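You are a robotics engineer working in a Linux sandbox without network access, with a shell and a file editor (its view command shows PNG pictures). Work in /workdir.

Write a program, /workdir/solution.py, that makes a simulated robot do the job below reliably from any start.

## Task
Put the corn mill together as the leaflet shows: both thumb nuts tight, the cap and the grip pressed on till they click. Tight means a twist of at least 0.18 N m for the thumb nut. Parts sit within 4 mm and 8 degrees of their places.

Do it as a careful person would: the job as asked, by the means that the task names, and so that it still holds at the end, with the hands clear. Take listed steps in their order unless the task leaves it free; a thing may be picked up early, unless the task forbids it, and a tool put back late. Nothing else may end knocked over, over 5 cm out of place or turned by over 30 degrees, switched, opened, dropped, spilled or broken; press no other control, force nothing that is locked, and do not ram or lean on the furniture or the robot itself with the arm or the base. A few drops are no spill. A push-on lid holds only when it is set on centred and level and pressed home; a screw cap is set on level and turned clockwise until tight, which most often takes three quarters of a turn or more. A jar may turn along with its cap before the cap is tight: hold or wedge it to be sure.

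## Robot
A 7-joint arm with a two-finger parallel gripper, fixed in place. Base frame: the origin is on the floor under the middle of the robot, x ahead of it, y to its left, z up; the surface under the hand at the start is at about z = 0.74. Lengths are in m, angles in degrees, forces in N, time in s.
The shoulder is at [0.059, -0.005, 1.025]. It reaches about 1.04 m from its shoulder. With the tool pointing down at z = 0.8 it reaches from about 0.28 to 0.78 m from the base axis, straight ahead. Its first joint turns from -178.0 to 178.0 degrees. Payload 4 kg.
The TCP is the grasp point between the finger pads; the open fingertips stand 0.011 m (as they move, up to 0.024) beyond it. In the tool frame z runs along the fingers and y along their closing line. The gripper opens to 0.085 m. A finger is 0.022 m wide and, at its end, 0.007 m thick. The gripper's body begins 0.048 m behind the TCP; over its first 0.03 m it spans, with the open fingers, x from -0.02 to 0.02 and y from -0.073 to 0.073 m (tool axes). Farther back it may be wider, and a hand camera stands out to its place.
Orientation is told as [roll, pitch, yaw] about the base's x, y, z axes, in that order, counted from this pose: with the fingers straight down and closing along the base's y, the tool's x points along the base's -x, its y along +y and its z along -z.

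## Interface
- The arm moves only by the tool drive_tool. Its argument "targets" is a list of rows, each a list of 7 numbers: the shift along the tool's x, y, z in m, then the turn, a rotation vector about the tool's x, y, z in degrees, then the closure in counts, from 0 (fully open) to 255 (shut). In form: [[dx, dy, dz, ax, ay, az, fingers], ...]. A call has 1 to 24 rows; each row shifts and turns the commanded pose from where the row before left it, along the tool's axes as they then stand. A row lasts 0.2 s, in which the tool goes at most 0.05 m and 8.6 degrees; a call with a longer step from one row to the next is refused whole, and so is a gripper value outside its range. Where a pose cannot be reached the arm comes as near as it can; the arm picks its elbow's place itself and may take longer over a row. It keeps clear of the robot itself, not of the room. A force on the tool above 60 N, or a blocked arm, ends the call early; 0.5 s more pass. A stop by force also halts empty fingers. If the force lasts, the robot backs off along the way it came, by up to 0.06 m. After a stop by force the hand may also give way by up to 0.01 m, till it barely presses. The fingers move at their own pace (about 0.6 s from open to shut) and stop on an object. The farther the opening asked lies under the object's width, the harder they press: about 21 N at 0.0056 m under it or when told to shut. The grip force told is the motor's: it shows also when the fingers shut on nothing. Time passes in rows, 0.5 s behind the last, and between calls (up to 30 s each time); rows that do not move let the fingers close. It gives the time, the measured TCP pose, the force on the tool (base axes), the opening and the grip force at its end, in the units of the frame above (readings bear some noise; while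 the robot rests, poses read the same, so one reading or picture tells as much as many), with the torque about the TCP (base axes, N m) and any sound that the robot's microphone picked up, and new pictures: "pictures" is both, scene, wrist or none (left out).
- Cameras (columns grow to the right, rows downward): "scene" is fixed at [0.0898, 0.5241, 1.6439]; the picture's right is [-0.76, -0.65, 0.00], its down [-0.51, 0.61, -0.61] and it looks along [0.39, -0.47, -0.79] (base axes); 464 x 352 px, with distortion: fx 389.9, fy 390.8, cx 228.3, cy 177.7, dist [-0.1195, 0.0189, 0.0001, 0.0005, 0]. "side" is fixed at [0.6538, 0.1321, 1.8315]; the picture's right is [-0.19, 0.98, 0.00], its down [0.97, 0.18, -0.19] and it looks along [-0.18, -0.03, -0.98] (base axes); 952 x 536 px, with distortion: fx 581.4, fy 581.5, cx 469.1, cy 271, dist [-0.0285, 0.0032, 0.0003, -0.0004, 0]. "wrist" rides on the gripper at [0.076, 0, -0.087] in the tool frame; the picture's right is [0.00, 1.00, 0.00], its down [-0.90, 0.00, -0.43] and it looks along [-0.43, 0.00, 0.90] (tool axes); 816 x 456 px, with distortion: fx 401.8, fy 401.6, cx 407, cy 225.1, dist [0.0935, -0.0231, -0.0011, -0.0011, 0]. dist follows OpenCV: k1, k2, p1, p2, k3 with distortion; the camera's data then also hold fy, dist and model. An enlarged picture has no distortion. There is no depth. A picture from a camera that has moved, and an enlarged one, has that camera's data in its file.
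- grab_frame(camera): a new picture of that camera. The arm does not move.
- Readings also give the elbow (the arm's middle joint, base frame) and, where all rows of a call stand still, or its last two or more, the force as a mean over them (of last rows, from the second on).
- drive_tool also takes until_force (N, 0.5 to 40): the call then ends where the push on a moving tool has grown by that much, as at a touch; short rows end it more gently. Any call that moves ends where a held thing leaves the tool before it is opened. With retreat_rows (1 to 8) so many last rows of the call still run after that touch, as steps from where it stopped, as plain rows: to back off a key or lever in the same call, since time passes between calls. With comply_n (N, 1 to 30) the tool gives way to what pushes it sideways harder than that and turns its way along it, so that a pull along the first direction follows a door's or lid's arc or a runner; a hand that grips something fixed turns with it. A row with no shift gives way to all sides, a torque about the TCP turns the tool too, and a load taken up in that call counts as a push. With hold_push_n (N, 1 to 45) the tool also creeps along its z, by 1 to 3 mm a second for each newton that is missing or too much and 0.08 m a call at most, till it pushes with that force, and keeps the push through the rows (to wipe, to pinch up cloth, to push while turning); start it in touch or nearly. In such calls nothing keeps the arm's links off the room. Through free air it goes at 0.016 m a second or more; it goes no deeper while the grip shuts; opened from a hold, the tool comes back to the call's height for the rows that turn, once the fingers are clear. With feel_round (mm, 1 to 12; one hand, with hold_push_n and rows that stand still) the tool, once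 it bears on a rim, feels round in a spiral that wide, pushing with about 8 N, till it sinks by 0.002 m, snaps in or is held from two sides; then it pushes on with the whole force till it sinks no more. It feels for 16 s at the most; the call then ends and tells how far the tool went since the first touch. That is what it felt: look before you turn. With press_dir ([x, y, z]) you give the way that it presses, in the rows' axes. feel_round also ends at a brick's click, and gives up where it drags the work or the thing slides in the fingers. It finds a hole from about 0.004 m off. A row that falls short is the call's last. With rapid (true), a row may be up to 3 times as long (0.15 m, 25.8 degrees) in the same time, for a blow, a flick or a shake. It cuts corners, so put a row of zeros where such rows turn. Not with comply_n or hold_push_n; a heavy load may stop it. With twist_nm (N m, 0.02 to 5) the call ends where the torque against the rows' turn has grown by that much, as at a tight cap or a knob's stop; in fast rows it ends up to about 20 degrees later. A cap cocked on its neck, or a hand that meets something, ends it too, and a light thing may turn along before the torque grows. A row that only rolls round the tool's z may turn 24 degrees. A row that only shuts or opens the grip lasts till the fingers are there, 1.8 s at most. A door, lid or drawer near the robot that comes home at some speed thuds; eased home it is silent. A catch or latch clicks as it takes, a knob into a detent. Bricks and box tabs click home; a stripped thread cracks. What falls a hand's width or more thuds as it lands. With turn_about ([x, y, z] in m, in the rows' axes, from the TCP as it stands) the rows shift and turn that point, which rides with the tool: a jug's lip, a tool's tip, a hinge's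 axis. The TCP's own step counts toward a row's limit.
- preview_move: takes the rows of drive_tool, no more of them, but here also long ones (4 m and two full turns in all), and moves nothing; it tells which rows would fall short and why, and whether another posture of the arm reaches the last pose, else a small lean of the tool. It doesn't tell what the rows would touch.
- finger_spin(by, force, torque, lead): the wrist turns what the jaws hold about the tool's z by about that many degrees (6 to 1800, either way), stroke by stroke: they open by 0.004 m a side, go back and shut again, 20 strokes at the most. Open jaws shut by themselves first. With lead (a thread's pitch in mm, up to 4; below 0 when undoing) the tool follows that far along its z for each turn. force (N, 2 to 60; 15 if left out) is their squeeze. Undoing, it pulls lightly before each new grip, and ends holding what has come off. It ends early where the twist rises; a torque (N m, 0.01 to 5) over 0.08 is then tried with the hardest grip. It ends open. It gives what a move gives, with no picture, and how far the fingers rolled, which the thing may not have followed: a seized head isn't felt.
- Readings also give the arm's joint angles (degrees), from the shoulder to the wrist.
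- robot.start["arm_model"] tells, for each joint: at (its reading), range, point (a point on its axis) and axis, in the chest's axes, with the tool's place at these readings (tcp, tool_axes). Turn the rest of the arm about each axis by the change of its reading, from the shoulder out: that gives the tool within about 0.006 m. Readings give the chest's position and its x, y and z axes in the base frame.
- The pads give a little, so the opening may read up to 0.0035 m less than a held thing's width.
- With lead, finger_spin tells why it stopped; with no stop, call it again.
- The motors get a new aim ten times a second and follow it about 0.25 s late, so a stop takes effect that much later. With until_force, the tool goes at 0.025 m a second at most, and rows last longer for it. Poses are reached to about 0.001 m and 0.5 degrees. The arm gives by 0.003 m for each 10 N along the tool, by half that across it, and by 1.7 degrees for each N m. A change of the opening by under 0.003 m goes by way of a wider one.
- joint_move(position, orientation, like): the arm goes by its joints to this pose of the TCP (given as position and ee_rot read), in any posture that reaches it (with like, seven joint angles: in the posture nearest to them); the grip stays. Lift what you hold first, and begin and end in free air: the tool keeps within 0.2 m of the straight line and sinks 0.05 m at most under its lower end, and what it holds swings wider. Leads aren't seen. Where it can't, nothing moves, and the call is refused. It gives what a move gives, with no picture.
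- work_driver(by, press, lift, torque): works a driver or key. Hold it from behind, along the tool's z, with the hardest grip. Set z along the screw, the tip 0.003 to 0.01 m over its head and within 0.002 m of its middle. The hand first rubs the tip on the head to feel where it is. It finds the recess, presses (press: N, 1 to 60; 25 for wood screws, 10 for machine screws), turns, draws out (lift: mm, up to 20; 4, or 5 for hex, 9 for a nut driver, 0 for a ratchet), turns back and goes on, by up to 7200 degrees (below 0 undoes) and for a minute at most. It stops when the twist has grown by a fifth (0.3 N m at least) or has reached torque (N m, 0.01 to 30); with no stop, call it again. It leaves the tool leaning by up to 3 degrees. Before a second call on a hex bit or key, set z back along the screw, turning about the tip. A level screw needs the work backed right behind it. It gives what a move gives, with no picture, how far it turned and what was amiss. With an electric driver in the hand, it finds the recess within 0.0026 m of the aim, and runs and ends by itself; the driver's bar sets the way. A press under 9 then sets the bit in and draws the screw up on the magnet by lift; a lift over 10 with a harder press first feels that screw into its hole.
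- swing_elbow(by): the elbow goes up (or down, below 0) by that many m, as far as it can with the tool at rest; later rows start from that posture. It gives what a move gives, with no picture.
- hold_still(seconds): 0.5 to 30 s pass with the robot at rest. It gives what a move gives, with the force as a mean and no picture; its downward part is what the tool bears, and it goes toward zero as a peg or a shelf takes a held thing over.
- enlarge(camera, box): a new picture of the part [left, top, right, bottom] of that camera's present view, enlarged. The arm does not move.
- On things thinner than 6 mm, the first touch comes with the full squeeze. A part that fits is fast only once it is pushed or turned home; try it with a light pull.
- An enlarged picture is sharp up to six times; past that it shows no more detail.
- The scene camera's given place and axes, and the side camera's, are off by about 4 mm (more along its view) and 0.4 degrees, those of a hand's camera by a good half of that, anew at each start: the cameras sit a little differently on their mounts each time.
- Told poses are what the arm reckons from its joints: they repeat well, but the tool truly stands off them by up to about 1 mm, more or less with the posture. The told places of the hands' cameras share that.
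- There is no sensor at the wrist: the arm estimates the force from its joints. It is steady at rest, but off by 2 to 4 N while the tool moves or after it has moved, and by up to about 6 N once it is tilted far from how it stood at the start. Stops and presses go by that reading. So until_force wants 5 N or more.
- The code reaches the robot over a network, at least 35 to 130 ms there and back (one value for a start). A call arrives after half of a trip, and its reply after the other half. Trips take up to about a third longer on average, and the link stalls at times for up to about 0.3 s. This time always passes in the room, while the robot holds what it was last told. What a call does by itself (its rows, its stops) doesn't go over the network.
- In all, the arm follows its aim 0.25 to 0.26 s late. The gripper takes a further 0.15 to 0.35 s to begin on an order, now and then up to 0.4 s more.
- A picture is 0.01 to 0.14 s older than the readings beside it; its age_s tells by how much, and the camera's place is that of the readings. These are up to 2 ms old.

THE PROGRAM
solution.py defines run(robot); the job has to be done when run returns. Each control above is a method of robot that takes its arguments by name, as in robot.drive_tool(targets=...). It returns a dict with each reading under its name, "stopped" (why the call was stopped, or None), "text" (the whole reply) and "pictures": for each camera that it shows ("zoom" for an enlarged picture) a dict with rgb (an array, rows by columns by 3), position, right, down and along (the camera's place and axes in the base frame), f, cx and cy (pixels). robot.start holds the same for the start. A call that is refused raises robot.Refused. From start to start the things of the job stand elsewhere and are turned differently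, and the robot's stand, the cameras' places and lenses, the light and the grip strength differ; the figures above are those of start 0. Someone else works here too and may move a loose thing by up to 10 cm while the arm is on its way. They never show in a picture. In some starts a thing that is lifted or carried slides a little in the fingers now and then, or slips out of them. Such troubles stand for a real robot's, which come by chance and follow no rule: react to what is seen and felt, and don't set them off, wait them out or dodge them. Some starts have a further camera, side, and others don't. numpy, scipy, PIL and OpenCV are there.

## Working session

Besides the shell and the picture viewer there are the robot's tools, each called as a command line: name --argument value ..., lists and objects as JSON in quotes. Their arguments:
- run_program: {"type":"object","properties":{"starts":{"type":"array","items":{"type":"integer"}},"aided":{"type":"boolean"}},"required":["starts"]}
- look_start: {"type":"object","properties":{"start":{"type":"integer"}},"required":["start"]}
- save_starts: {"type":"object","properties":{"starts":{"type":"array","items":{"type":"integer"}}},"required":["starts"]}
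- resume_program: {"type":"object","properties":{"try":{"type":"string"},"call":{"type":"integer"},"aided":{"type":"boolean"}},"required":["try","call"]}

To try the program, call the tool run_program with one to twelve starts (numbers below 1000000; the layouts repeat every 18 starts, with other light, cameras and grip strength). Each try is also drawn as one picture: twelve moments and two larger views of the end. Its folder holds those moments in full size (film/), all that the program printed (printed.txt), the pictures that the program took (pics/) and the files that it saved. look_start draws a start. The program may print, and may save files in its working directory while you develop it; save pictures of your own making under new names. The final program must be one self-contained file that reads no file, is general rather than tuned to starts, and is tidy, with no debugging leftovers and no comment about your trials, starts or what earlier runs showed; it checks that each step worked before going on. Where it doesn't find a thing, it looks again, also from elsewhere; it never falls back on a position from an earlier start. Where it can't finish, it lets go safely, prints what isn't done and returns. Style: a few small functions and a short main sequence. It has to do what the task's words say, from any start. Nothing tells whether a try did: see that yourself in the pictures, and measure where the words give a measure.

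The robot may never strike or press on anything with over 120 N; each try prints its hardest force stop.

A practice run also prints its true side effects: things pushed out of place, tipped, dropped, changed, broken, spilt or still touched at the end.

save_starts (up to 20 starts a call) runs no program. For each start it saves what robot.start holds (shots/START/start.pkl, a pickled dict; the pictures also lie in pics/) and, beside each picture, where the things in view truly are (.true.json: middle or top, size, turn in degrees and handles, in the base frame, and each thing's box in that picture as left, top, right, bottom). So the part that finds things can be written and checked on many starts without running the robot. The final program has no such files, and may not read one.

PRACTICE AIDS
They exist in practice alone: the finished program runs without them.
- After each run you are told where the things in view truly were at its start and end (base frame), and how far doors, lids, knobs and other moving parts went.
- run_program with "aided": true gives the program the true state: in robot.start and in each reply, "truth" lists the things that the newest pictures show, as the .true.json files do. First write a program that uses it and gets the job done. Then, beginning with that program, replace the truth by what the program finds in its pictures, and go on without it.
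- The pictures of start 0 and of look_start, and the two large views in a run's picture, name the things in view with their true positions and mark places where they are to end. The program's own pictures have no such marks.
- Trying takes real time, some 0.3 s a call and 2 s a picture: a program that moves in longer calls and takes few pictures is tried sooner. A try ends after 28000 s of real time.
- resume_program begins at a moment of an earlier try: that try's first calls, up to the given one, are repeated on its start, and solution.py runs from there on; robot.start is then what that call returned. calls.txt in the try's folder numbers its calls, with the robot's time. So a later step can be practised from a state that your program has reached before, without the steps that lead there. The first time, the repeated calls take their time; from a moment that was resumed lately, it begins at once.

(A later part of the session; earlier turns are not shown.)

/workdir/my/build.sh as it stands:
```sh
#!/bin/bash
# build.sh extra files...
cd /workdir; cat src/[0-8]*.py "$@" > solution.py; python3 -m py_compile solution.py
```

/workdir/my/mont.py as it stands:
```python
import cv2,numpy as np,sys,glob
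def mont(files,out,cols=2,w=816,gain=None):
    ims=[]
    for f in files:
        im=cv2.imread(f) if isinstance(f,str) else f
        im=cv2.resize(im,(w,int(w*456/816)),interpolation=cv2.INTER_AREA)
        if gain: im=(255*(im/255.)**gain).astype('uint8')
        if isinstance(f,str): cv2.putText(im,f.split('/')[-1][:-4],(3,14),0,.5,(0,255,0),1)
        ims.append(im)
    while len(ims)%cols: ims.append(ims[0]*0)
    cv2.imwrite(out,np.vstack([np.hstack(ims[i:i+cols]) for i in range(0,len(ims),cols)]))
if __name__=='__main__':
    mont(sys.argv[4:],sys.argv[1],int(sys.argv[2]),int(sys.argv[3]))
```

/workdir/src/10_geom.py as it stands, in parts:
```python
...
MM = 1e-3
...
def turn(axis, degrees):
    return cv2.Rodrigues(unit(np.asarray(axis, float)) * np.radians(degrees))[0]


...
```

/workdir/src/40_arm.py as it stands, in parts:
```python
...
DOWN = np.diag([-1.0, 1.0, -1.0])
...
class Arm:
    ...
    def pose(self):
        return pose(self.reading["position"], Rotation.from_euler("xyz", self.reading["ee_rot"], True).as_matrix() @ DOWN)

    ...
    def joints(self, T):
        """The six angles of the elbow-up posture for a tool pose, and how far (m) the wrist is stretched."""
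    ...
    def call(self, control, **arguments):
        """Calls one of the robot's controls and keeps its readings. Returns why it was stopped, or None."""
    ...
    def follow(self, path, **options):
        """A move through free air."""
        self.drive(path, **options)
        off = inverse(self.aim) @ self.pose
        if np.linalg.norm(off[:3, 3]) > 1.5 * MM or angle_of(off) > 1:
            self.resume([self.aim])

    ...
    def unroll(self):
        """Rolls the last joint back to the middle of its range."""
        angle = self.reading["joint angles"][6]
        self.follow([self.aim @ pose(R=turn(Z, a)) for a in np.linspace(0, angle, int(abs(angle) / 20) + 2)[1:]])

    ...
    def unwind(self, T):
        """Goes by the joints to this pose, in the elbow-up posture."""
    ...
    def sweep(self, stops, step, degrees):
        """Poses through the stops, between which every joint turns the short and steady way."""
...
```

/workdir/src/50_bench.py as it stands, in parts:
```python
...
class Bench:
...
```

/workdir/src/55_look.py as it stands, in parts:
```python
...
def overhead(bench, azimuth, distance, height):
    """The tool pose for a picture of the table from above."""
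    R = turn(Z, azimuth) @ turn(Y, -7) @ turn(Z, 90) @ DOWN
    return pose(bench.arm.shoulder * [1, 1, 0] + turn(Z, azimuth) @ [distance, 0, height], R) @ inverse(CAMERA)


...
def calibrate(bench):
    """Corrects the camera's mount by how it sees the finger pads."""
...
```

```bash
cd /workdir && awk 'NR>=1' runs/015_start67/calls.txt | sed -n '1,4p;50,70p' | cut -c1-250
```

```text
1 1.7 s drive_tool
2 9.2 s joint_move
3 9.3 s enlarge
4 10.1 s drive_tool
50 95.3 s drive_tool
51 95.3 s enlarge
52 97.7 s drive_tool
53 97.8 s enlarge
54 99.9 s drive_tool
55 100.0 s enlarge
56 102.7 s drive_tool
57 102.7 s enlarge
58 107.4 s drive_tool
59 107.5 s enlarge
60 109.7 s drive_tool
61 109.8 s enlarge
62 113.9 s drive_tool
63 118.1 s drive_tool
64 118.1 s enlarge
65 120.4 s drive_tool
66 121.2 s drive_tool
67 122.7 s drive_tool
68 123.9 s drive_tool
69 125.0 s drive_tool
70 128.2 s drive_tool
```

```bash
cd /workdir && awk '/== ring/,/== spindle/' runs/015_start56/log.txt | cut -c1-130; echo ---; grep -n "TROUBLE\|TWISTED" runs/015_start57/log.txt | cut -c1-150; awk '/== grip/,/== zzz/' runs/015_start57/log.txt | cut -c1-130; grep -h "^\[.*== " runs/015_start{54,62,70}/log.txt | cut -c1-110
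```

```text
[340] == ring cpu 64 q [20.4, 59.0, 59.4, 62.3, -48.2, 81.3, 11.4]
[352] pick ring cost 1.7 lean -12 seen 0.78/0.79 [-0.1  0.2 -0. ]
[367]  hold 0.78 0.78 w 56.0 [-0.1  0.1  0. ] [ 0.2 -0.4 -0. ]
[367]  base 0.66 [-0.2  0.5 -0.1]
[372]  down [0.4 0.1 0.3]
[376]  confirm 0.88 [-0.2  0.7  0.5] 0.9
[376] == spindle cpu 72 q [32.7, 43.1, 45.8, 78.3, -18.8, 72.3, 82.9]
---
20:[175] TROUBLE the arm was stopped: stopped in row 7: the held thing left the tool; the commanded pose is now the measured one
45:[392] TROUBLE the arm was stopped: stopped in row 10: the held thing left the tool; the commanded pose is now the measured one
126:[1308] TROUBLE no grasp takes the grip to its place
127:[1313] TWISTED [99.8, -27.5, 136.9, 75.4, 19.0, 84.1, -141.8]
131:[1350] TROUBLE the grip has slid in the fingers
[1168] == grip cpu 86 q [126.2, -64.1, 95.2, 24.9, 74.0, 111.4, 119.2]
[1175]  crank 0.72 [-1.9  0.2  0.1] [-2.9  3.3 -0.3]
[1179] pick grip cost 0.1 lean 0 seen 0.76/0.79 [ 0.2 -0.2  0. ]
[1193]  hold 0.76 0.76 w 29.6 [-0.2 -0.  -0.2] [-0.  -0.5  0. ]
[1201]  down [-0.4 -0.3  0. ]
[1206]  put 0.73 [-0.6 -0.4 -0. ]
[1207] pick grip cost 0.1 lean 0 seen 0.72/0.79 [-0.2  0.1 -0. ]
[1220]  hold 0.78 0.78 w 29.6 [-0.1  0.   0.1] [-0.  -0.5  0. ]
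[1225]  down [ 0.3 -0.5  0. ]
[1229]  put 0.74 [-0.3 -0.5 -0. ]
[1230] pick grip cost 0.1 lean 0 seen 0.73/0.79 [0.3 0.1 0. ]
[1245]  hold 0.78 0.78 w 29.6 [ 0.2 -0.  -0. ] [ 0.  -0.6  0. ]
[1254]  down [0.1 0.2 0. ]
[1257]  put 0.73 [-0.3  0.  -0. ]
[1259] pick grip cost 0.1 lean 0 seen 0.74/0.79 [-0.   0.3 -0. ]
[1275]  hold 0.77 0.77 w 29.6 [ 0.1  0.  -0.3] [-0.  -0.4  0. ]
[1283]  down [ 0.4 -0.   0.1]
[1287]  put 0.73 [-0.3 -0.2 -0. ]
[1289] pick grip cost 0.1 lean 0 seen 0.72/0.79 [-0.   0.1 -0. ]
[1300]  hold 0.78 0.78 w 29.6 [ 0.  -0.  -0.2] [-0.  -0.3  0. ]
[1305]  down [ 0.1 -0.1  0.1]
[1308]  put 0.70 [-0.5 -0.3 -0. ]
[1308] TROUBLE no grasp takes the grip to its place
[1313] TWISTED [99.8, -27.5, 136.9, 75.4, 19.0, 84.1, -141.8]
[1329]  crank 0.76 [-1.1  0.7  0.2] [ 2.3  2.9 -0.3]
[1332] pick grip cost 0.1 lean 0 seen 0.73/0.79 [ 0.5 -0.2  0. ]
[1350]  hold 0.42 0.63 w 29.1 [ 5.5 -0.1  1.6] [ -0.  -23.4   0. ]
[1350] TROUBLE the grip has slid in the fingers
[1357]  hold 0.69 0.69 w 29.1 [-0.2 -0.   0.2] [-0. -0. -0.]
[1364]  down [ 0.3  0.  -0.8]
[1368]  put 0.07 [ 2.8  0.6 -0. ]
[1373] inspect grip: grip 0.17 at [ 0.362 -0.362  0.75 ] tilt 73
[1398] inspect grip: grip 0.78 at [ 0.345 -0.389  0.74 ] tilt 0
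[1404]  crank 0.74 [-0.8 -0.1 -0. ] [-1.1  3.   0. ]
[1410] pick grip cost 0.4 lean 0 seen 0.67/0.78 [0.4 0.1 0. ]
[1424]  hold 0.75 0.75 w 29.6 [-0.1  0.  -0.3] [ 0.1 -0.1 -0. ]
[1424]  base 0.57 [0.3 0.5 0. ]
[1432]  down [-0.2  0.4  0.8]
[1441]  crank 0.76 [-0.9 -0.3  0.2] [-1.2  3.5 -0.1]
[10] == drawer cpu 1 q [24.5, -0.7, -10.0, 90.4, -0.5, 57.8, 0.5]
[184] == ring cpu 49 q [-4.6, 35.8, -26.3, 94.3, 18.6, 54.1, -25.5]
[225] == spindle cpu 53 q [9.0, 43.5, -1.8, 65.4, 0.7, 71.3, 82.2]
[264] == hopper cpu 54 q [8.1, 40.9, -4.9, 58.2, 3.2, 80.9, 80.6]
[309] == bar cpu 57 q [46.6, 30.2, 35.7, 94.7, 5.3, 47.7, -62.4]
[352] == nut cpu 58 q [24.3, 42.4, 31.5, 59.7, -21.2, 83.1, -84.6]
[600] == nut cpu 60 q [-4.5, 53.7, -62.4, 52.6, 45.7, 93.1, -32.9]
[893] == crank cpu 67 q [-14.1, 45.3, -41.9, 58.5, 28.5, 85.0, -23.1]
[954] == cap cpu 68 q [-11.5, 50.6, -60.7, 53.5, 41.9, 93.8, 59.6]
[998] == grip cpu 70 q [5.8, 40.4, -10.8, 52.3, 7.0, 87.5, 78.2]
[10] == drawer cpu 1 q [28.8, -0.8, -6.0, 90.6, -0.2, 57.8, 0.1]
[229] == ring cpu 60 q [-37.6, 26.6, 17.9, 108.1, -11.1, 47.2, 31.4]
[274] == spindle cpu 69 q [-4.8, 41.5, 56.1, 88.0, -24.6, 63.1, -57.6]
[416] == hopper cpu 92 q [-35.1, 31.1, 18.4, 77.0, -9.9, 73.6, 114.3]
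[468] == bar cpu 95 q [14.8, 34.1, 68.6, 105.3, -14.5, 48.1, -49.9]
[508] == nut cpu 97 q [5.4, 36.6, 34.7, 85.8, 16.7, 67.2, -102.3]
[778] == nut cpu 100 q [-45.5, 28.9, -11.0, 78.5, 5.2, 73.0, -14.5]
[1027] == crank cpu 102 q [-54.8, 33.7, -2.5, 69.6, 1.0, 76.8, -9.9]
[1079] == cap cpu 103 q [-30.6, 31.2, 29.0, 72.9, -15.8, 79.9, -61.0]
[1126] == grip cpu 104 q [-42.8, 29.2, 5.9, 72.0, -3.2, 79.0, 124.2]
[10] == drawer cpu 1 q [45.9, -1.2, 10.9, 90.9, 0.2, 57.9, 0.1]
[246] == ring cpu 45 q [-28.5, 37.3, -40.2, 97.8, 28.2, 55.5, -24.3]
[286] == spindle cpu 51 q [10.9, 41.7, 25.2, 71.6, -16.8, 70.3, -47.8]
[325] == hopper cpu 52 q [-2.3, 37.7, -0.2, 63.8, 0.4, 78.2, 89.8]
[379] == bar cpu 55 q [-17.8, 33.9, 2.0, 81.5, -26.1, 57.0, 74.9]
[421] == nut cpu 56 q [20.2, 43.2, 49.3, 64.6, -31.3, 84.9, -68.9]
[665] == nut cpu 58 q [-10.5, 41.4, -32.3, 61.4, 21.3, 82.1, -19.8]
[906] == crank cpu 59 q [-22.8, 41.7, -29.0, 59.6, 18.5, 83.1, -17.6]
[975] == cap cpu 61 q [-22.8, 44.5, -49.7, 59.1, 33.0, 88.7, 69.9]
[1018] == grip cpu 63 q [-2.5, 36.9, 0.1, 58.0, 0.2, 85.1, 90.2]
```

```bash
cd /workdir && cat my/dry.py my/dryall.sh my/zt.py; cat my/dev.py
```

```text
# kinematic dry run of the planning with the close-look poses of the dataset
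import sys; args=sys.argv[1:]; __name__='x'
exec(open('/workdir/my/d3.py').read())
def note(b,t): 
    if t.startswith('room') and t!='room: tow 0 blocking []': b.log.append(t[6:].replace('blocking ','').replace('tow 0 ',''))
class FA(Arm):
    pose=property(lambda s:s.aim); width=property(lambda s:s.w)
    def drive(s,path,**o):
        s.aim=path[-1]; return False
    def follow(s,path,**o):
        for T in path:
            if s.strain(T)>1.35: s.b.log.append('STRAIN %.2f'%s.strain(T)); break
        s.aim=path[-1]
def pick_up(b,p,plan):
    c,g,p.T,spare,goal=plan; b.arm.opening=b.arm.w=min(g.width+2*spare,OPEN)
    b.travel(b.raised(backed(p.T@g.take,.06),0)); b.arm.aim=shifted(p.T@g.take,.02*Z); b.arm.w=g.width
    b.held,b.hold,b.grasp=p,inverse(g.T),g
    b.log.append(f'{p.name}({c:.1f}'+(f',L{g.lean}' if g.lean else '')+(',skew' if g.take is not g.T else '')+(f',w{g.width}' if p.name in('drawer','crank') else '')+(f',t{between((p.T@g.T)[:3,2],-Z):.0f}>{between((goal@g.T)[:3,2],-Z):.0f}' if g.lean or tilt_of(p.T)>2 else '')+')'); return goal
def place(b,goal,entry):
    p=b.held; b.travel(shifted(goal,entry+HOVER*Z)@inverse(b.hold)); p.T=goal; b.arm.aim=b.raised(backed(goal@b.grasp.T,.065),0); b.held=None
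def put_down(b,goal): b.log[-1]+='*'; place(b,goal,0*Z)
def tow(b,shift): b.shift_mill(shifted(b.mill.T,shift)); b.log.append(f'TOW{(shift[:2]*100).round()}')
def exact(s):
    b,views=coarse(s); f=f'/workdir/my/exact_{s}.pkl'
    if not os.path.exists(f):
        t=[t for t in b.truth if t['name']=='mill body'][0]
        b.mill.T=min(b.mill.alike(b.mill.T),key=lambda T:abs(wrap(heading(T[:3,0])-t['yaw'])))
        sv=Survey(views['survey']); sv.cover([(LEAFLET,b.leaflet.T)]); sh,T=sv.napkin()
        nuts=[t for t in b.truth if t['name']=='thumb nut']
        for p in b.parts:
            if p.name=='nut': p.T=p.resting(np.eye(3),np.array(nuts.pop()['centre']),TABLE)
        for p in b.parts:
            vs=[v for v in views.get(p.name,[]) if v.shows(p.middle[None])[0] and np.linalg.norm(v.project(p.middle)[0]-v.centre)<200]
            p.T=best_fit(b,p,guesses(b,p,p.T,p.middle),vs)[0]
        pickle.dump(([t.T for t in [b.mill,*b.parts]],[(x.low,x.high) for x in sh.solids],T),open(f,'wb'))
    Ts,boxes,_=pickle.load(open(f,'rb')); nf=f'/workdir/my/nap_{s}.pkl'
    if not os.path.exists(nf):
        sv=Survey(views['survey']); sv.cover([(LEAFLET,b.leaflet.T)]); sh,T=sv.napkin(); pickle.dump((sh.solids[0].outline/MM,T),open(nf,'wb'))
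    o,b.napkin.T=pickle.load(open(nf,'rb')); b.napkin.shape=Shape([Lathe(o)])
    for t,T in zip([b.mill,*b.parts],Ts): t.T=T; t.score=1; b.footing.append(T[:3,3])
    a=b.arm; T=a.pose; a.__class__=FA; a.aim=overhead(b,0,.49,1.2); a.w=85; a.b=b; b.log=[]
    return b
for s in map(int,args):
    b=exact(s); t0=time.process_time()
    try:
        make_room(b); out=-b.mill.T[:3,1]
        for p in b.parts:
            if p.name=='drawer': goals,e=[shifted(b.mill.T@p.home,DRAWER_OUT*out+2*MM*Z)],DRAWER_RUN*out
            else: goals,e=p.alike(b.mill.T@p.home),p.entry[0]*Z
            g=fetch(b,p,goals,e); place(b,g,e); p.mounted=True
            if p.name=='drawer': p.T=b.mill.T@p.home
    except Trouble as e: b.log.append('TROUBLE '+str(e))
    print(s%18,' '.join(b.log),f'{time.process_time()-t0:.0f}s',flush=True)
#!/bin/bash
cd /workdir; export OMP_NUM_THREADS=1
A=(${@:-18 19 20 21 22 23 24 25 26 27 28 29 30 31 32 33 34 35}); printf '%s\n' "${A[@]}" | xargs -P2 -n1 python3 my/dry.py | sort -n
# zt.py cols width run:t,t,t ...  montage of the zoom pictures nearest to the robot's times (t0-t1 = range)
import sys,glob,os,re
sys.path.insert(0,'/workdir/my')
from mont import mont
def pics(r):
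    l=sorted(glob.glob(f'/workdir/runs/{r}/pics/*_zoom.png'),key=lambda f:int(os.path.basename(f).split('_')[0]))
    ts=[float(x.split()[1]) for x in open(f'/workdir/runs/{r}/calls.txt') if 'enlarge' in x]
    return list(zip(ts[len(ts)-len(l):],l))
if __name__=='__main__':
    fs=[]
    for a in sys.argv[3:]:
        r,i=a.split(':'); l=pics(r)
        for k in i.split(','):
            if '-' in k: a,b=map(float,k.split('-')); fs+=[f for t,f in l if a<=t<=b]
            else: fs.append(min(l,key=lambda c:abs(c[0]-float(k)))[1])
    if os.path.exists('/workdir/my/m.png'): os.remove('/workdir/my/m.png')
    mont(fs,'/workdir/my/m.png',int(sys.argv[1]),int(sys.argv[2])); print([os.path.basename(f) for f in fs])
import sys,glob,json,os,time,pickle
for f in sorted(glob.glob('/workdir/src/[0-8]*.py')):
    exec(compile(open(f).read(),f,'exec'))
sys.path.insert(0,'/workdir/my')
from mont import mont
def loadpic(path):
    path=path.replace('.png','').replace('.json','')
    d=json.load(open(path+'.json')); d['rgb']=cv2.imread(path+'.png')[:,:,::-1].copy()
    return d
```

```bash
cd /workdir && grep -n "did not shut" -B6 -A8 runs/015_start56/log.txt | cut -c1-130; python3 my/zt.py 3 500 015_start57:1332-1399
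```

```text
15-[140]  hold 0.76 0.76 w 24.0 [-0.1 -0.   0.6] [ 0.1 -1.6 -0.1]
16-[148]  down [ 0.3 -0.  -0.1]
17-[152]  put 0.60 [ 0.5 -0.8 -0. ]
18-[152] room: tow 10 blocking ['ring']
19-[160] pick ring cost 0.2 lean 0 seen 0.82/0.79 [-4.4  1.7  0.3]
20-[170]  width 0.0
21:[170] TROUBLE the fingers did not shut on the ring as they should
22-[175] TWISTED [-40.0, 40.7, -94.1, 89.4, 40.8, 93.6, 28.6]
23-[181] room: tow 10 blocking []
24-[198]  towed [-130.2   -2.7   -0.4] of [-100.    -1.7    0. ] [0.1, 0.8, 0.7] tilt 0.0
25-[212] mill 0.05 at [0.5585 0.0125 0.7401] 81.0 [0, np.float64(-0.18)]
26-[212] TROUBLE the mill does not show clearly
27-[216] TWISTED [25.9, 40.3, 60.9, 54.9, -36.2, 96.9, 20.6]
28-[231] forgetting mill 0.06
29-[247] mill 0.67 at [0.6489 0.0062 0.7399] 77.0 [0, np.float64(-0.39)]
['741_zoom.png', '757_zoom.png', '760_zoom.png', '770_zoom.png', '772_zoom.png', '774_zoom.png', '778_zoom.png', '780_zoom.png', '782_zoom.png', '784_zoom.png', '786_zoom.png', '788_zoom.png', '790_zoom.png', '792_zoom.png']
```

View /workdir/my/m.png

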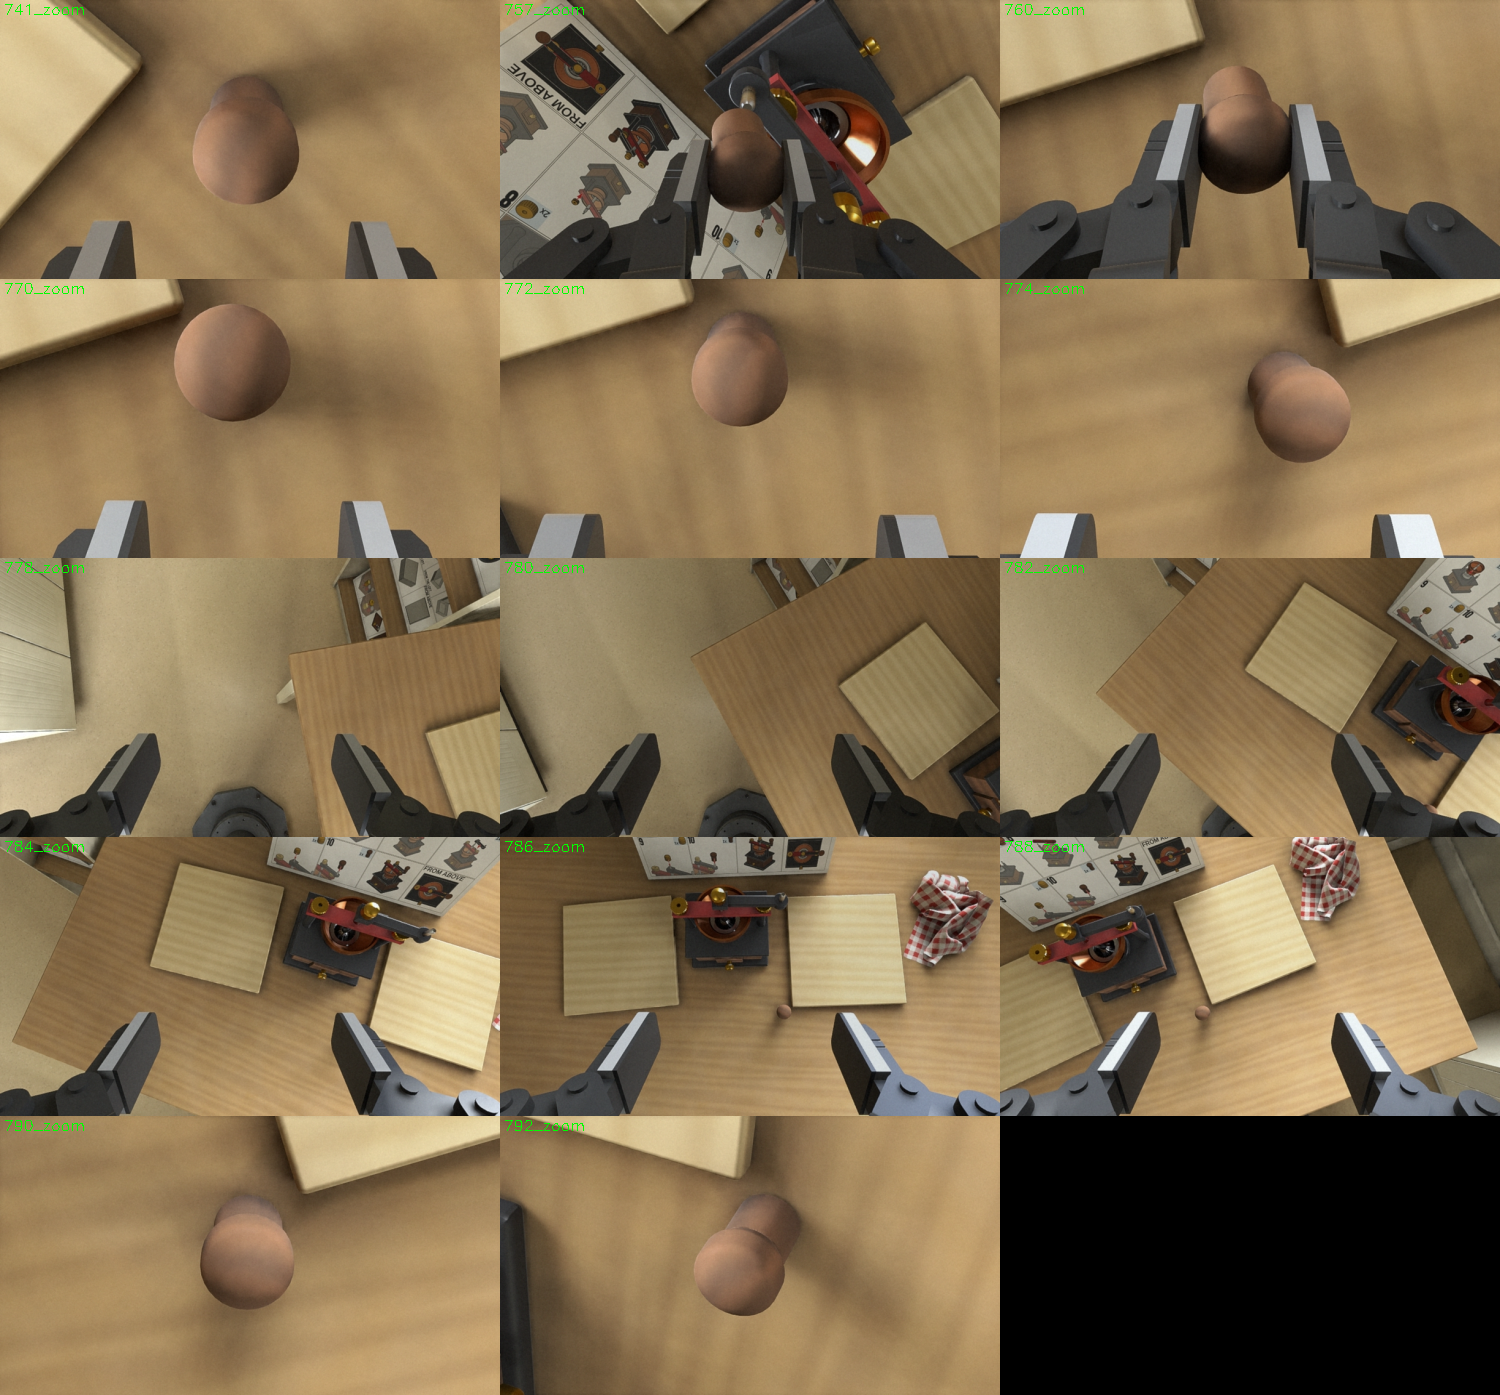

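```bash
cd /workdir && python3 my/zt.py 3 500 015_start57:1300,1357,1424 015_start56:160,231,73 && grep "inspect ring" runs/015_start56/log.txt; sed -n '/^[0-9]* 15[0-9]\.\|^[0-9]* 16[0-9]\.\|^[0-9]* 17[0-5]\./p' runs/015_start56/calls.txt
```

```text
['721_zoom.png', '760_zoom.png', '812_zoom.png', '111_zoom.png', '161_zoom.png', '040_zoom.png']
[97] inspect ring: ring 0.79 at [0.447 0.066 0.74 ] tilt 0
[253] inspect ring: ring 0.79 at [0.367 0.1   0.74 ] tilt 0
87 151.0 s drive_tool
88 152.2 s drive_tool
89 152.2 s enlarge
90 155.4 s drive_tool
91 160.1 s drive_tool
92 160.2 s enlarge
93 162.4 s drive_tool
94 163.2 s drive_tool
95 163.9 s drive_tool
96 164.7 s drive_tool
97 165.4 s drive_tool
98 166.2 s drive_tool
99 167.8 s drive_tool
100 168.5 s drive_tool
101 170.1 s drive_tool
102 171.4 s drive_tool
103 172.8 s drive_tool
104 174.7 s drive_tool
105 175.8 s drive_tool
```

View /workdir/my/m.png

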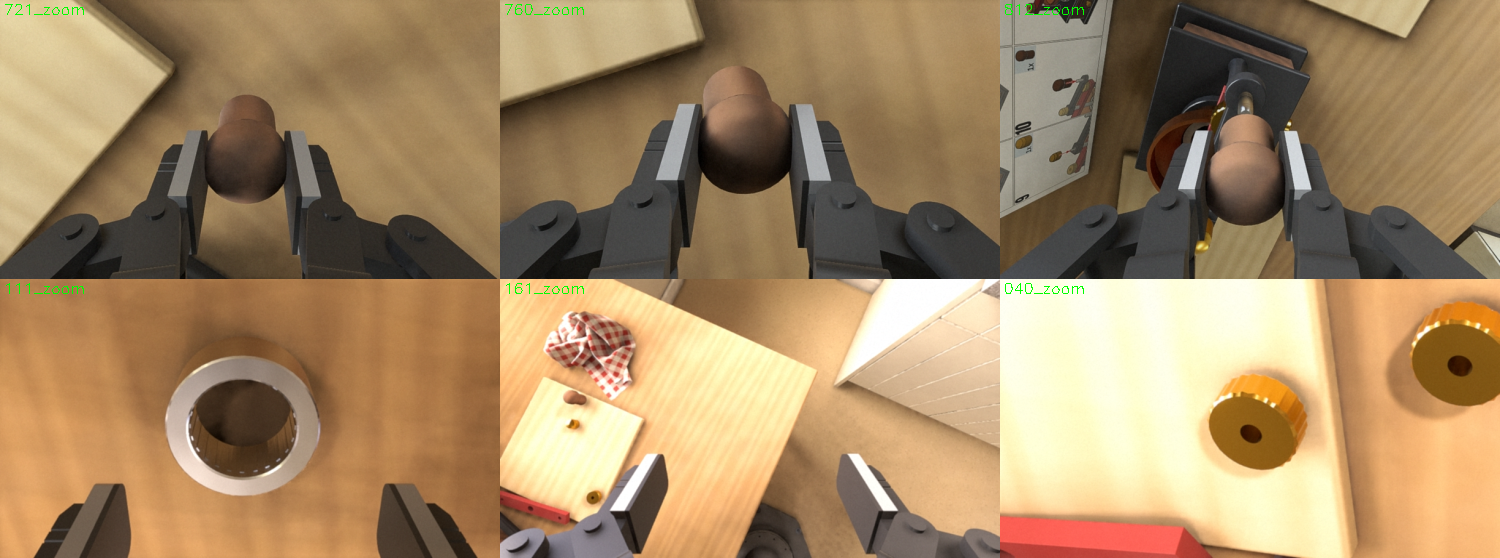

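```bash
cd /workdir
cat > my/exp7.py <<'EOF'

def run(robot):
    b = Bench(robot); arm = b.arm
    def log(tag):
        r = arm.reading; q = arm.joints(arm.pose)[0]
        want = arm.shoulder + arm.upper * (turn(Z, q[0]) @ turn(Y, q[1]))[:, 2]
        print(tag, r['t'], r['joint angles'], 'plan', q.round(0), 'elbow off', ((np.array(r['elbow']) - want) / MM).round(0), 'aim off', ((arm.pose - arm.aim)[:3, 3] / MM).round(1), r['stopped'])
    calibrate(b); log('cal')
    def at(az, r, z, roll): return pose(arm.shoulder * [1, 1, 0] + turn(Z, az) @ [r, 0, z], turn(Z, az + roll) @ DOWN)
    def go(T):
        arm.follow(arm.sweep([arm.aim, T], .09, 18) , rapid=True)
    def up(by):
        try:
            arm.call('swing_elbow', by=by); log('swing'); print('   ', arm.reading['text'][:160].replace('\n', ' | '))
        except Trouble as e: print(e)
    for az in (15, -25, -65): go(overhead(b, az, .49, 1.3)); log('ov')
    go(at(-30, .45, 1.1, 60)); log('a'); up(.3)
    go(at(10, .55, 1.05, 300)); log('b'); up(.3); up(.3)
    up(-.15); go(at(-20, .4, 1.05, 200)); log('c'); up(.3)
    go(at(0, .66, 1.05, 180)); log('d'); up(-.08); up(.3)
    for az in (-75, -35, 5, 45): go(overhead(b, az, .36, 1.27)); log('ov')
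    up(.3); go(at(0, .5, 1.1, 180)); log('e'); up(.3)
    t = arm.reading['t']; arm.unwind(arm.aim); log('jm')
EOF
my/build.sh my/exp7.py
```

```text
(no output)
```

run_program --starts '[18]'

```text
start 18: the program ran to its end; ended at 68 s after 25 calls; force stops 0; side effects: none; picture: runs/016_start18/film.png
truly, at the start (base frame, m): mill body middle [0.636, 0.107, 0.825], turned -87.0 degrees; meal drawer middle [0.467, 0.183, 0.76], turned 64.0 degrees; burr ring middle [0.44, 0.31, 0.753], turned -177.0 degrees; burr spindle middle [0.571, 0.467, 0.815], turned 133.0 degrees; copper hopper middle [0.623, 0.334, 0.778], turned -174.0 degrees; bridge bar middle [0.705, -0.16, 0.757], turned -90.0 degrees; mill crank middle [0.595, -0.202, 0.767], turned 149.0 degrees; thumb nut middle [0.54, -0.025, 0.75], turned 114.0 degrees; thumb nut middle [0.471, -0.203, 0.747], turned -70.0 degrees; spindle cap middle [0.722, -0.051, 0.761], turned 91.0 degrees; crank grip middle [0.386, -0.117, 0.754], turned -72.0 degrees; hopper board middle [0.615, 0.35, 0.746], turned -90.0 degrees
truly, at the end (base frame, m): mill body middle [0.636, 0.107, 0.825], turned -87.0 degrees; meal drawer middle [0.467, 0.183, 0.76], turned 64.0 degrees; burr ring middle [0.44, 0.31, 0.753], turned -177.0 degrees; burr spindle middle [0.571, 0.467, 0.815], turned 133.0 degrees; copper hopper middle [0.623, 0.334, 0.778], turned -174.0 degrees; bridge bar middle [0.705, -0.16, 0.757], turned -90.0 degrees; mill crank middle [0.595, -0.202, 0.767], turned 149.0 degrees; thumb nut middle [0.54, -0.025, 0.75], turned 114.0 degrees; thumb nut middle [0.471, -0.203, 0.747], turned -70.0 degrees; spindle cap middle [0.722, -0.051, 0.761], turned 91.0 degrees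; crank grip middle [0.386, -0.117, 0.754], turned -72.0 degrees; crank board middle [0.615, -0.16, 0.746], turned -90.0 degrees; mill leaflet middle [0.878, 0.053, 0.873], turned -89.0 degrees
. -24.  -1.] aim off [-0.2 -0.4  0.2] None
    t: 35.9 | position: [0.4355, -0.1371, 1.0502] | ee_rot: [0.0, 0.1, 180.0] | force: [-0.4, 0.9, -1.0] | wrist_torque: [-0.16, 0.06, 0.4] | width: 0.0853 | grip_force: 0.1 | jo
d 44.6 [1.0, 61.8, 47.8, 1.8, -47.0, 116.6, 0.6] plan [  0.  63.   0.  -0. 117.   0.] elbow off [-2. -2.  5.] aim off [0. 0. 0.] None
swing 45.5 [1.0, 61.7, 47.8, 1.8, -47.0, 116.6, 0.6] plan [  0.  63.   0.  -0. 117.   0.] elbow off [-2. -2.  4.] aim off [ 0.  -0.1  0.2] None
    t: 45.5 | position: [0.7176, 0.0004, 1.049] | ee_rot: [0.1, 0.4, 180.0] | force: [-0.4, 0.7, -0.4] | wrist_torque: [-0.03, -0.05, 0.12] | width: 0.0853 | grip_force: 0.0 | jo
swing 46.5 [1.0, 61.7, 47.8, 1.8, -47.0, 116.6, 0.6] plan [  0.  63.   0.  -0. 117.   0.] elbow off [-2. -2.  5.] aim off [ 0.  -0.1  0.1] None
    t: 46.5 | position: [0.7176, 0.0004, 1.0489] | ee_rot: [0.1, 0.4, 180.0] | force: [-0.4, 0.5, -0.3] | wrist_torque: [0.0, -0.03, 0.1] | width: 0.0853 | grip_force: 0.0 | join
ov 53.9 [27.3, 33.0, 149.5, 111.3, -41.6, 76.6, 50.8] plan [-75. -19. 110.   1.  56.  -1.] elbow off [249. -43. -46.] aim off [0. 0. 0.] None
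ov 55.1 [50.9, 40.7, 148.5, 111.0, -49.2, 88.2, 60.6] plan [-34. -19. 110.  -2.  57.   2.] elbow off [302. 128. -81.] aim off [ 0.7 -0.2  1.2] None
ov 56.6 [75.4, 47.8, 150.9, 111.0, -55.7, 102.8, 70.5] plan [  5. -19. 110.  -0.  56.   0.] elbow off [ 233.  313. -117.] aim off [0.1 0.4 0.9] None
ov 58.6 [101.2, 54.1, 154.8, 110.7, -59.8, 117.4, 79.1] plan [ 45. -19. 110.   0.  57.  -1.] elbow off [  48.  434. -154.] aim off [0. 0. 0.] None
swing 60.3 [122.1, 44.1, 149.0, 110.8, -52.9, 96.0, 66.2] plan [ 45. -19. 110.   0.  57.  -1.] elbow off [-45. 354. -98.] aim off [-0.2 -0.1  0. ] None
    t: 60.3 | position: [0.3038, 0.242, 1.1559] | ee_rot: [0.0, 32.3, -135.0] | force: [0.0, 1.5, -0.8] | wrist_torque: [0.07, 0.08, 0.2] | width: 0.0853 | grip_force: 0.2 | join
e 62.4 [36.1, 46.1, 91.9, 64.1, -49.5, 109.1, 35.9] plan [ 0. 26. 62.  0. 92.  0.] elbow off [ 70. 172. -90.] aim off [-0.1  0.3 -0.5] None
swing 65.4 [15.1, 27.0, 27.4, 63.2, -11.9, 92.3, 9.2] plan [ 0. 26. 62. -0. 91.  0.] elbow off [ 4. 44. -4.] aim off [0.  0.3 0.6] None
    t: 65.4 | position: [0.5598, 0.0004, 1.1006] | ee_rot: [0.2, 0.0, -180.0] | force: [0.2, 1.6, -1.6] | wrist_torque: [-0.24, 0.21, 0.15] | width: 0.0853 | grip_force: 0.1 | jo
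jm 68.2 [0.0, 26.0, 0.0, 62.7, 0.2, 91.1, 0.0] plan [ 0. 26. 63. -0. 91.  0.] elbow off [-1. -5.  0.] aim off [0. 0. 0.] None
```

```bash
cd /workdir && grep -v "^    t:" runs/016_start18/printed.txt | head -14 | cut -c1-200
```

```text
cal 8.9 [43.0, -1.2, 7.8, 90.9, 0.4, 57.9, -0.2] plan [35. -1. 91. -0. 58.  0.] elbow off [ 4. -5. -0.] aim off [0. 0. 0.] None
ov 10.9 [32.0, -1.7, 16.7, 91.5, 0.6, 57.4, -0.2] plan [15. -1. 91.  0. 57. -0.] elbow off [ 2. -8. -0.] aim off [0.1 0.1 0.1] None
ov 12.6 [10.5, -2.4, 34.4, 91.7, 2.0, 57.7, -1.4] plan [-25.  -1.  91.   0.  58.   0.] elbow off [ -5. -12.  -0.] aim off [-0.1 -0.6  0.1] None
ov 14.8 [-4.1, -4.1, 57.3, 91.9, 5.7, 58.1, -4.3] plan [-65.  -1.  90.  -0.  58.   0.] elbow off [-22. -12.  -0.] aim off [0. 0. 0.] None
a 17.9 [12.3, 30.4, 75.2, 75.6, -29.3, 95.1, -92.1] plan [-30.  19.  74.  -0.  87. 120.] elbow off [ 99. 104. -39.] aim off [0. 0. 0.] None
swing 20.2 [-8.7, 19.7, 32.6, 74.7, -10.3, 88.4, -109.9] plan [-30.  19.  74.  -0.  88. 120.] elbow off [27. 39. -3.] aim off [0.1 0.  0. ] None
b 24.8 [-4.3, 37.4, -31.2, 57.6, 18.7, 89.4, 108.5] plan [  10.   34.   58.   -0.   87. -120.] elbow off [ 20. -67. -12.] aim off [ 0.3 -0.9  0. ] None
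swing 26.0 [-1.7, 36.2, -25.1, 57.9, 14.7, 88.6, 110.6] plan [  10.   34.   58.   -0.   88. -120.] elbow off [ 14. -55.  -7.] aim off [-0.3 -0.   0.3] None
swing 27.3 [3.5, 34.8, -13.6, 58.3, 8.0, 87.7, 114.9] plan [  10.   34.   59.   -0.   87. -120.] elbow off [  8. -32.  -3.] aim off [-0.4 -0.2  0.4] None
swing 31.1 [-15.9, 63.3, -104.3, 57.1, 73.7, 115.5, 81.7] plan [  10.   34.   59.   -0.   87. -120.] elbow off [ 123. -156. -154.] aim off [-0.3 -0.3  0. ] None
c 33.6 [-60.1, 21.3, -56.2, 89.5, 18.0, 78.8, 2.2] plan [-20.  13.  91.   0.  76. -20.] elbow off [ -21. -100.  -16.] aim off [-0.5 -0.9  0. ] None
swing 35.9 [-31.3, 13.7, -14.2, 90.5, 3.4, 76.2, 16.7] plan [-20.  13.  91.   0.  76. -20.] elbow off [ -7. -24.  -1.] aim off [-0.2 -0.4  0.2] None
d 44.6 [1.0, 61.8, 47.8, 1.8, -47.0, 116.6, 0.6] plan [  0.  63.   0.  -0. 117.   0.] elbow off [-2. -2.  5.] aim off [0. 0. 0.] None
swing 45.5 [1.0, 61.7, 47.8, 1.8, -47.0, 116.6, 0.6] plan [  0.  63.   0.  -0. 117.   0.] elbow off [-2. -2.  4.] aim off [ 0.  -0.1  0.2] None
```

```bash
cd /workdir && python3 my/zt.py 3 500 015_start69:226,241,255,267,279,362 && grep -h "left the tool" -B3 runs/015_start57/log.txt runs/014_start37/printed.txt | cut -c1-120; grep -h " hold " runs/015_*/log.txt | awk '$3!=$4' | cut -c1-100
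```

```text
['201_zoom.png', '216_zoom.png', '233_zoom.png', '241_zoom.png', '253_zoom.png', '303_zoom.png']
[151]  put 0.81 [ 0.4 -0.6  0. ]
[151] room: tow 0 blocking []
[160] pick drawer cost 1.7 lean 0 seen 0.67/0.61 [ 0.  -0.2  0.2]
[175] TROUBLE the arm was stopped: stopped in row 7: the held thing left the tool; the commanded pose is now the measure
--
[373]  confirm 0.55 [-0.1  0.3  0. ] 0.1
[373] == hopper cpu 65 q [-30.2, 54.8, 40.6, 35.6, -32.3, 96.0, 99.9]
[378] pick hopper cost 1.1 lean 24 seen 0.91/0.89 [ 0.   0.5 -0.2]
[392] TROUBLE the arm was stopped: stopped in row 10: the held thing left the tool; the commanded pose is now the measur
--
[229]  in [ 0.7 -1.1  1. ]
[246]  pushed -97.5
[257] pick ring cost 0.9 lean 0 seen 0.82/0.77 [-0.4  0.5  0.2]
[270] TROUBLE the arm was stopped: stopped in row 7: the held thing left the tool; the commanded pose is now the measure
[1350]  hold 0.42 0.63 w 29.1 [ 5.5 -0.1  1.6] [ -0.  -23.4   0. ]
[504]  hold 0.32 0.92 w 3.9 [-7.3 -0.2 -2.3] [-0.7  0.2 -0.6]
[311]  hold 0.58 0.60 w 11.6 [-0.4 -0.4  0.1] [ 0.  -0.2 -0. ]
[502]  hold 0.52 0.90 w 5.2 [-6.5  0.5  0.2] [1.4 5.1 0.5]
[255]  hold 0.34 0.41 w 11.9 [-0.  -0.5 -0.1] [-0.3  2.7 -0. ]
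[1394]  hold 0.41 0.48 w 11.9 [ 0.7 -0.4  0.3] [-0.4  2.4  0. ]
[1403]  hold 0.41 0.46 w 11.9 [-0.7 -0.1 -0.1] [-0.4  2.6  0. ]
[1411]  hold 0.39 0.49 w 11.9 [-0.6 -0.   0.2] [-0.5  3.1  0.1]
```

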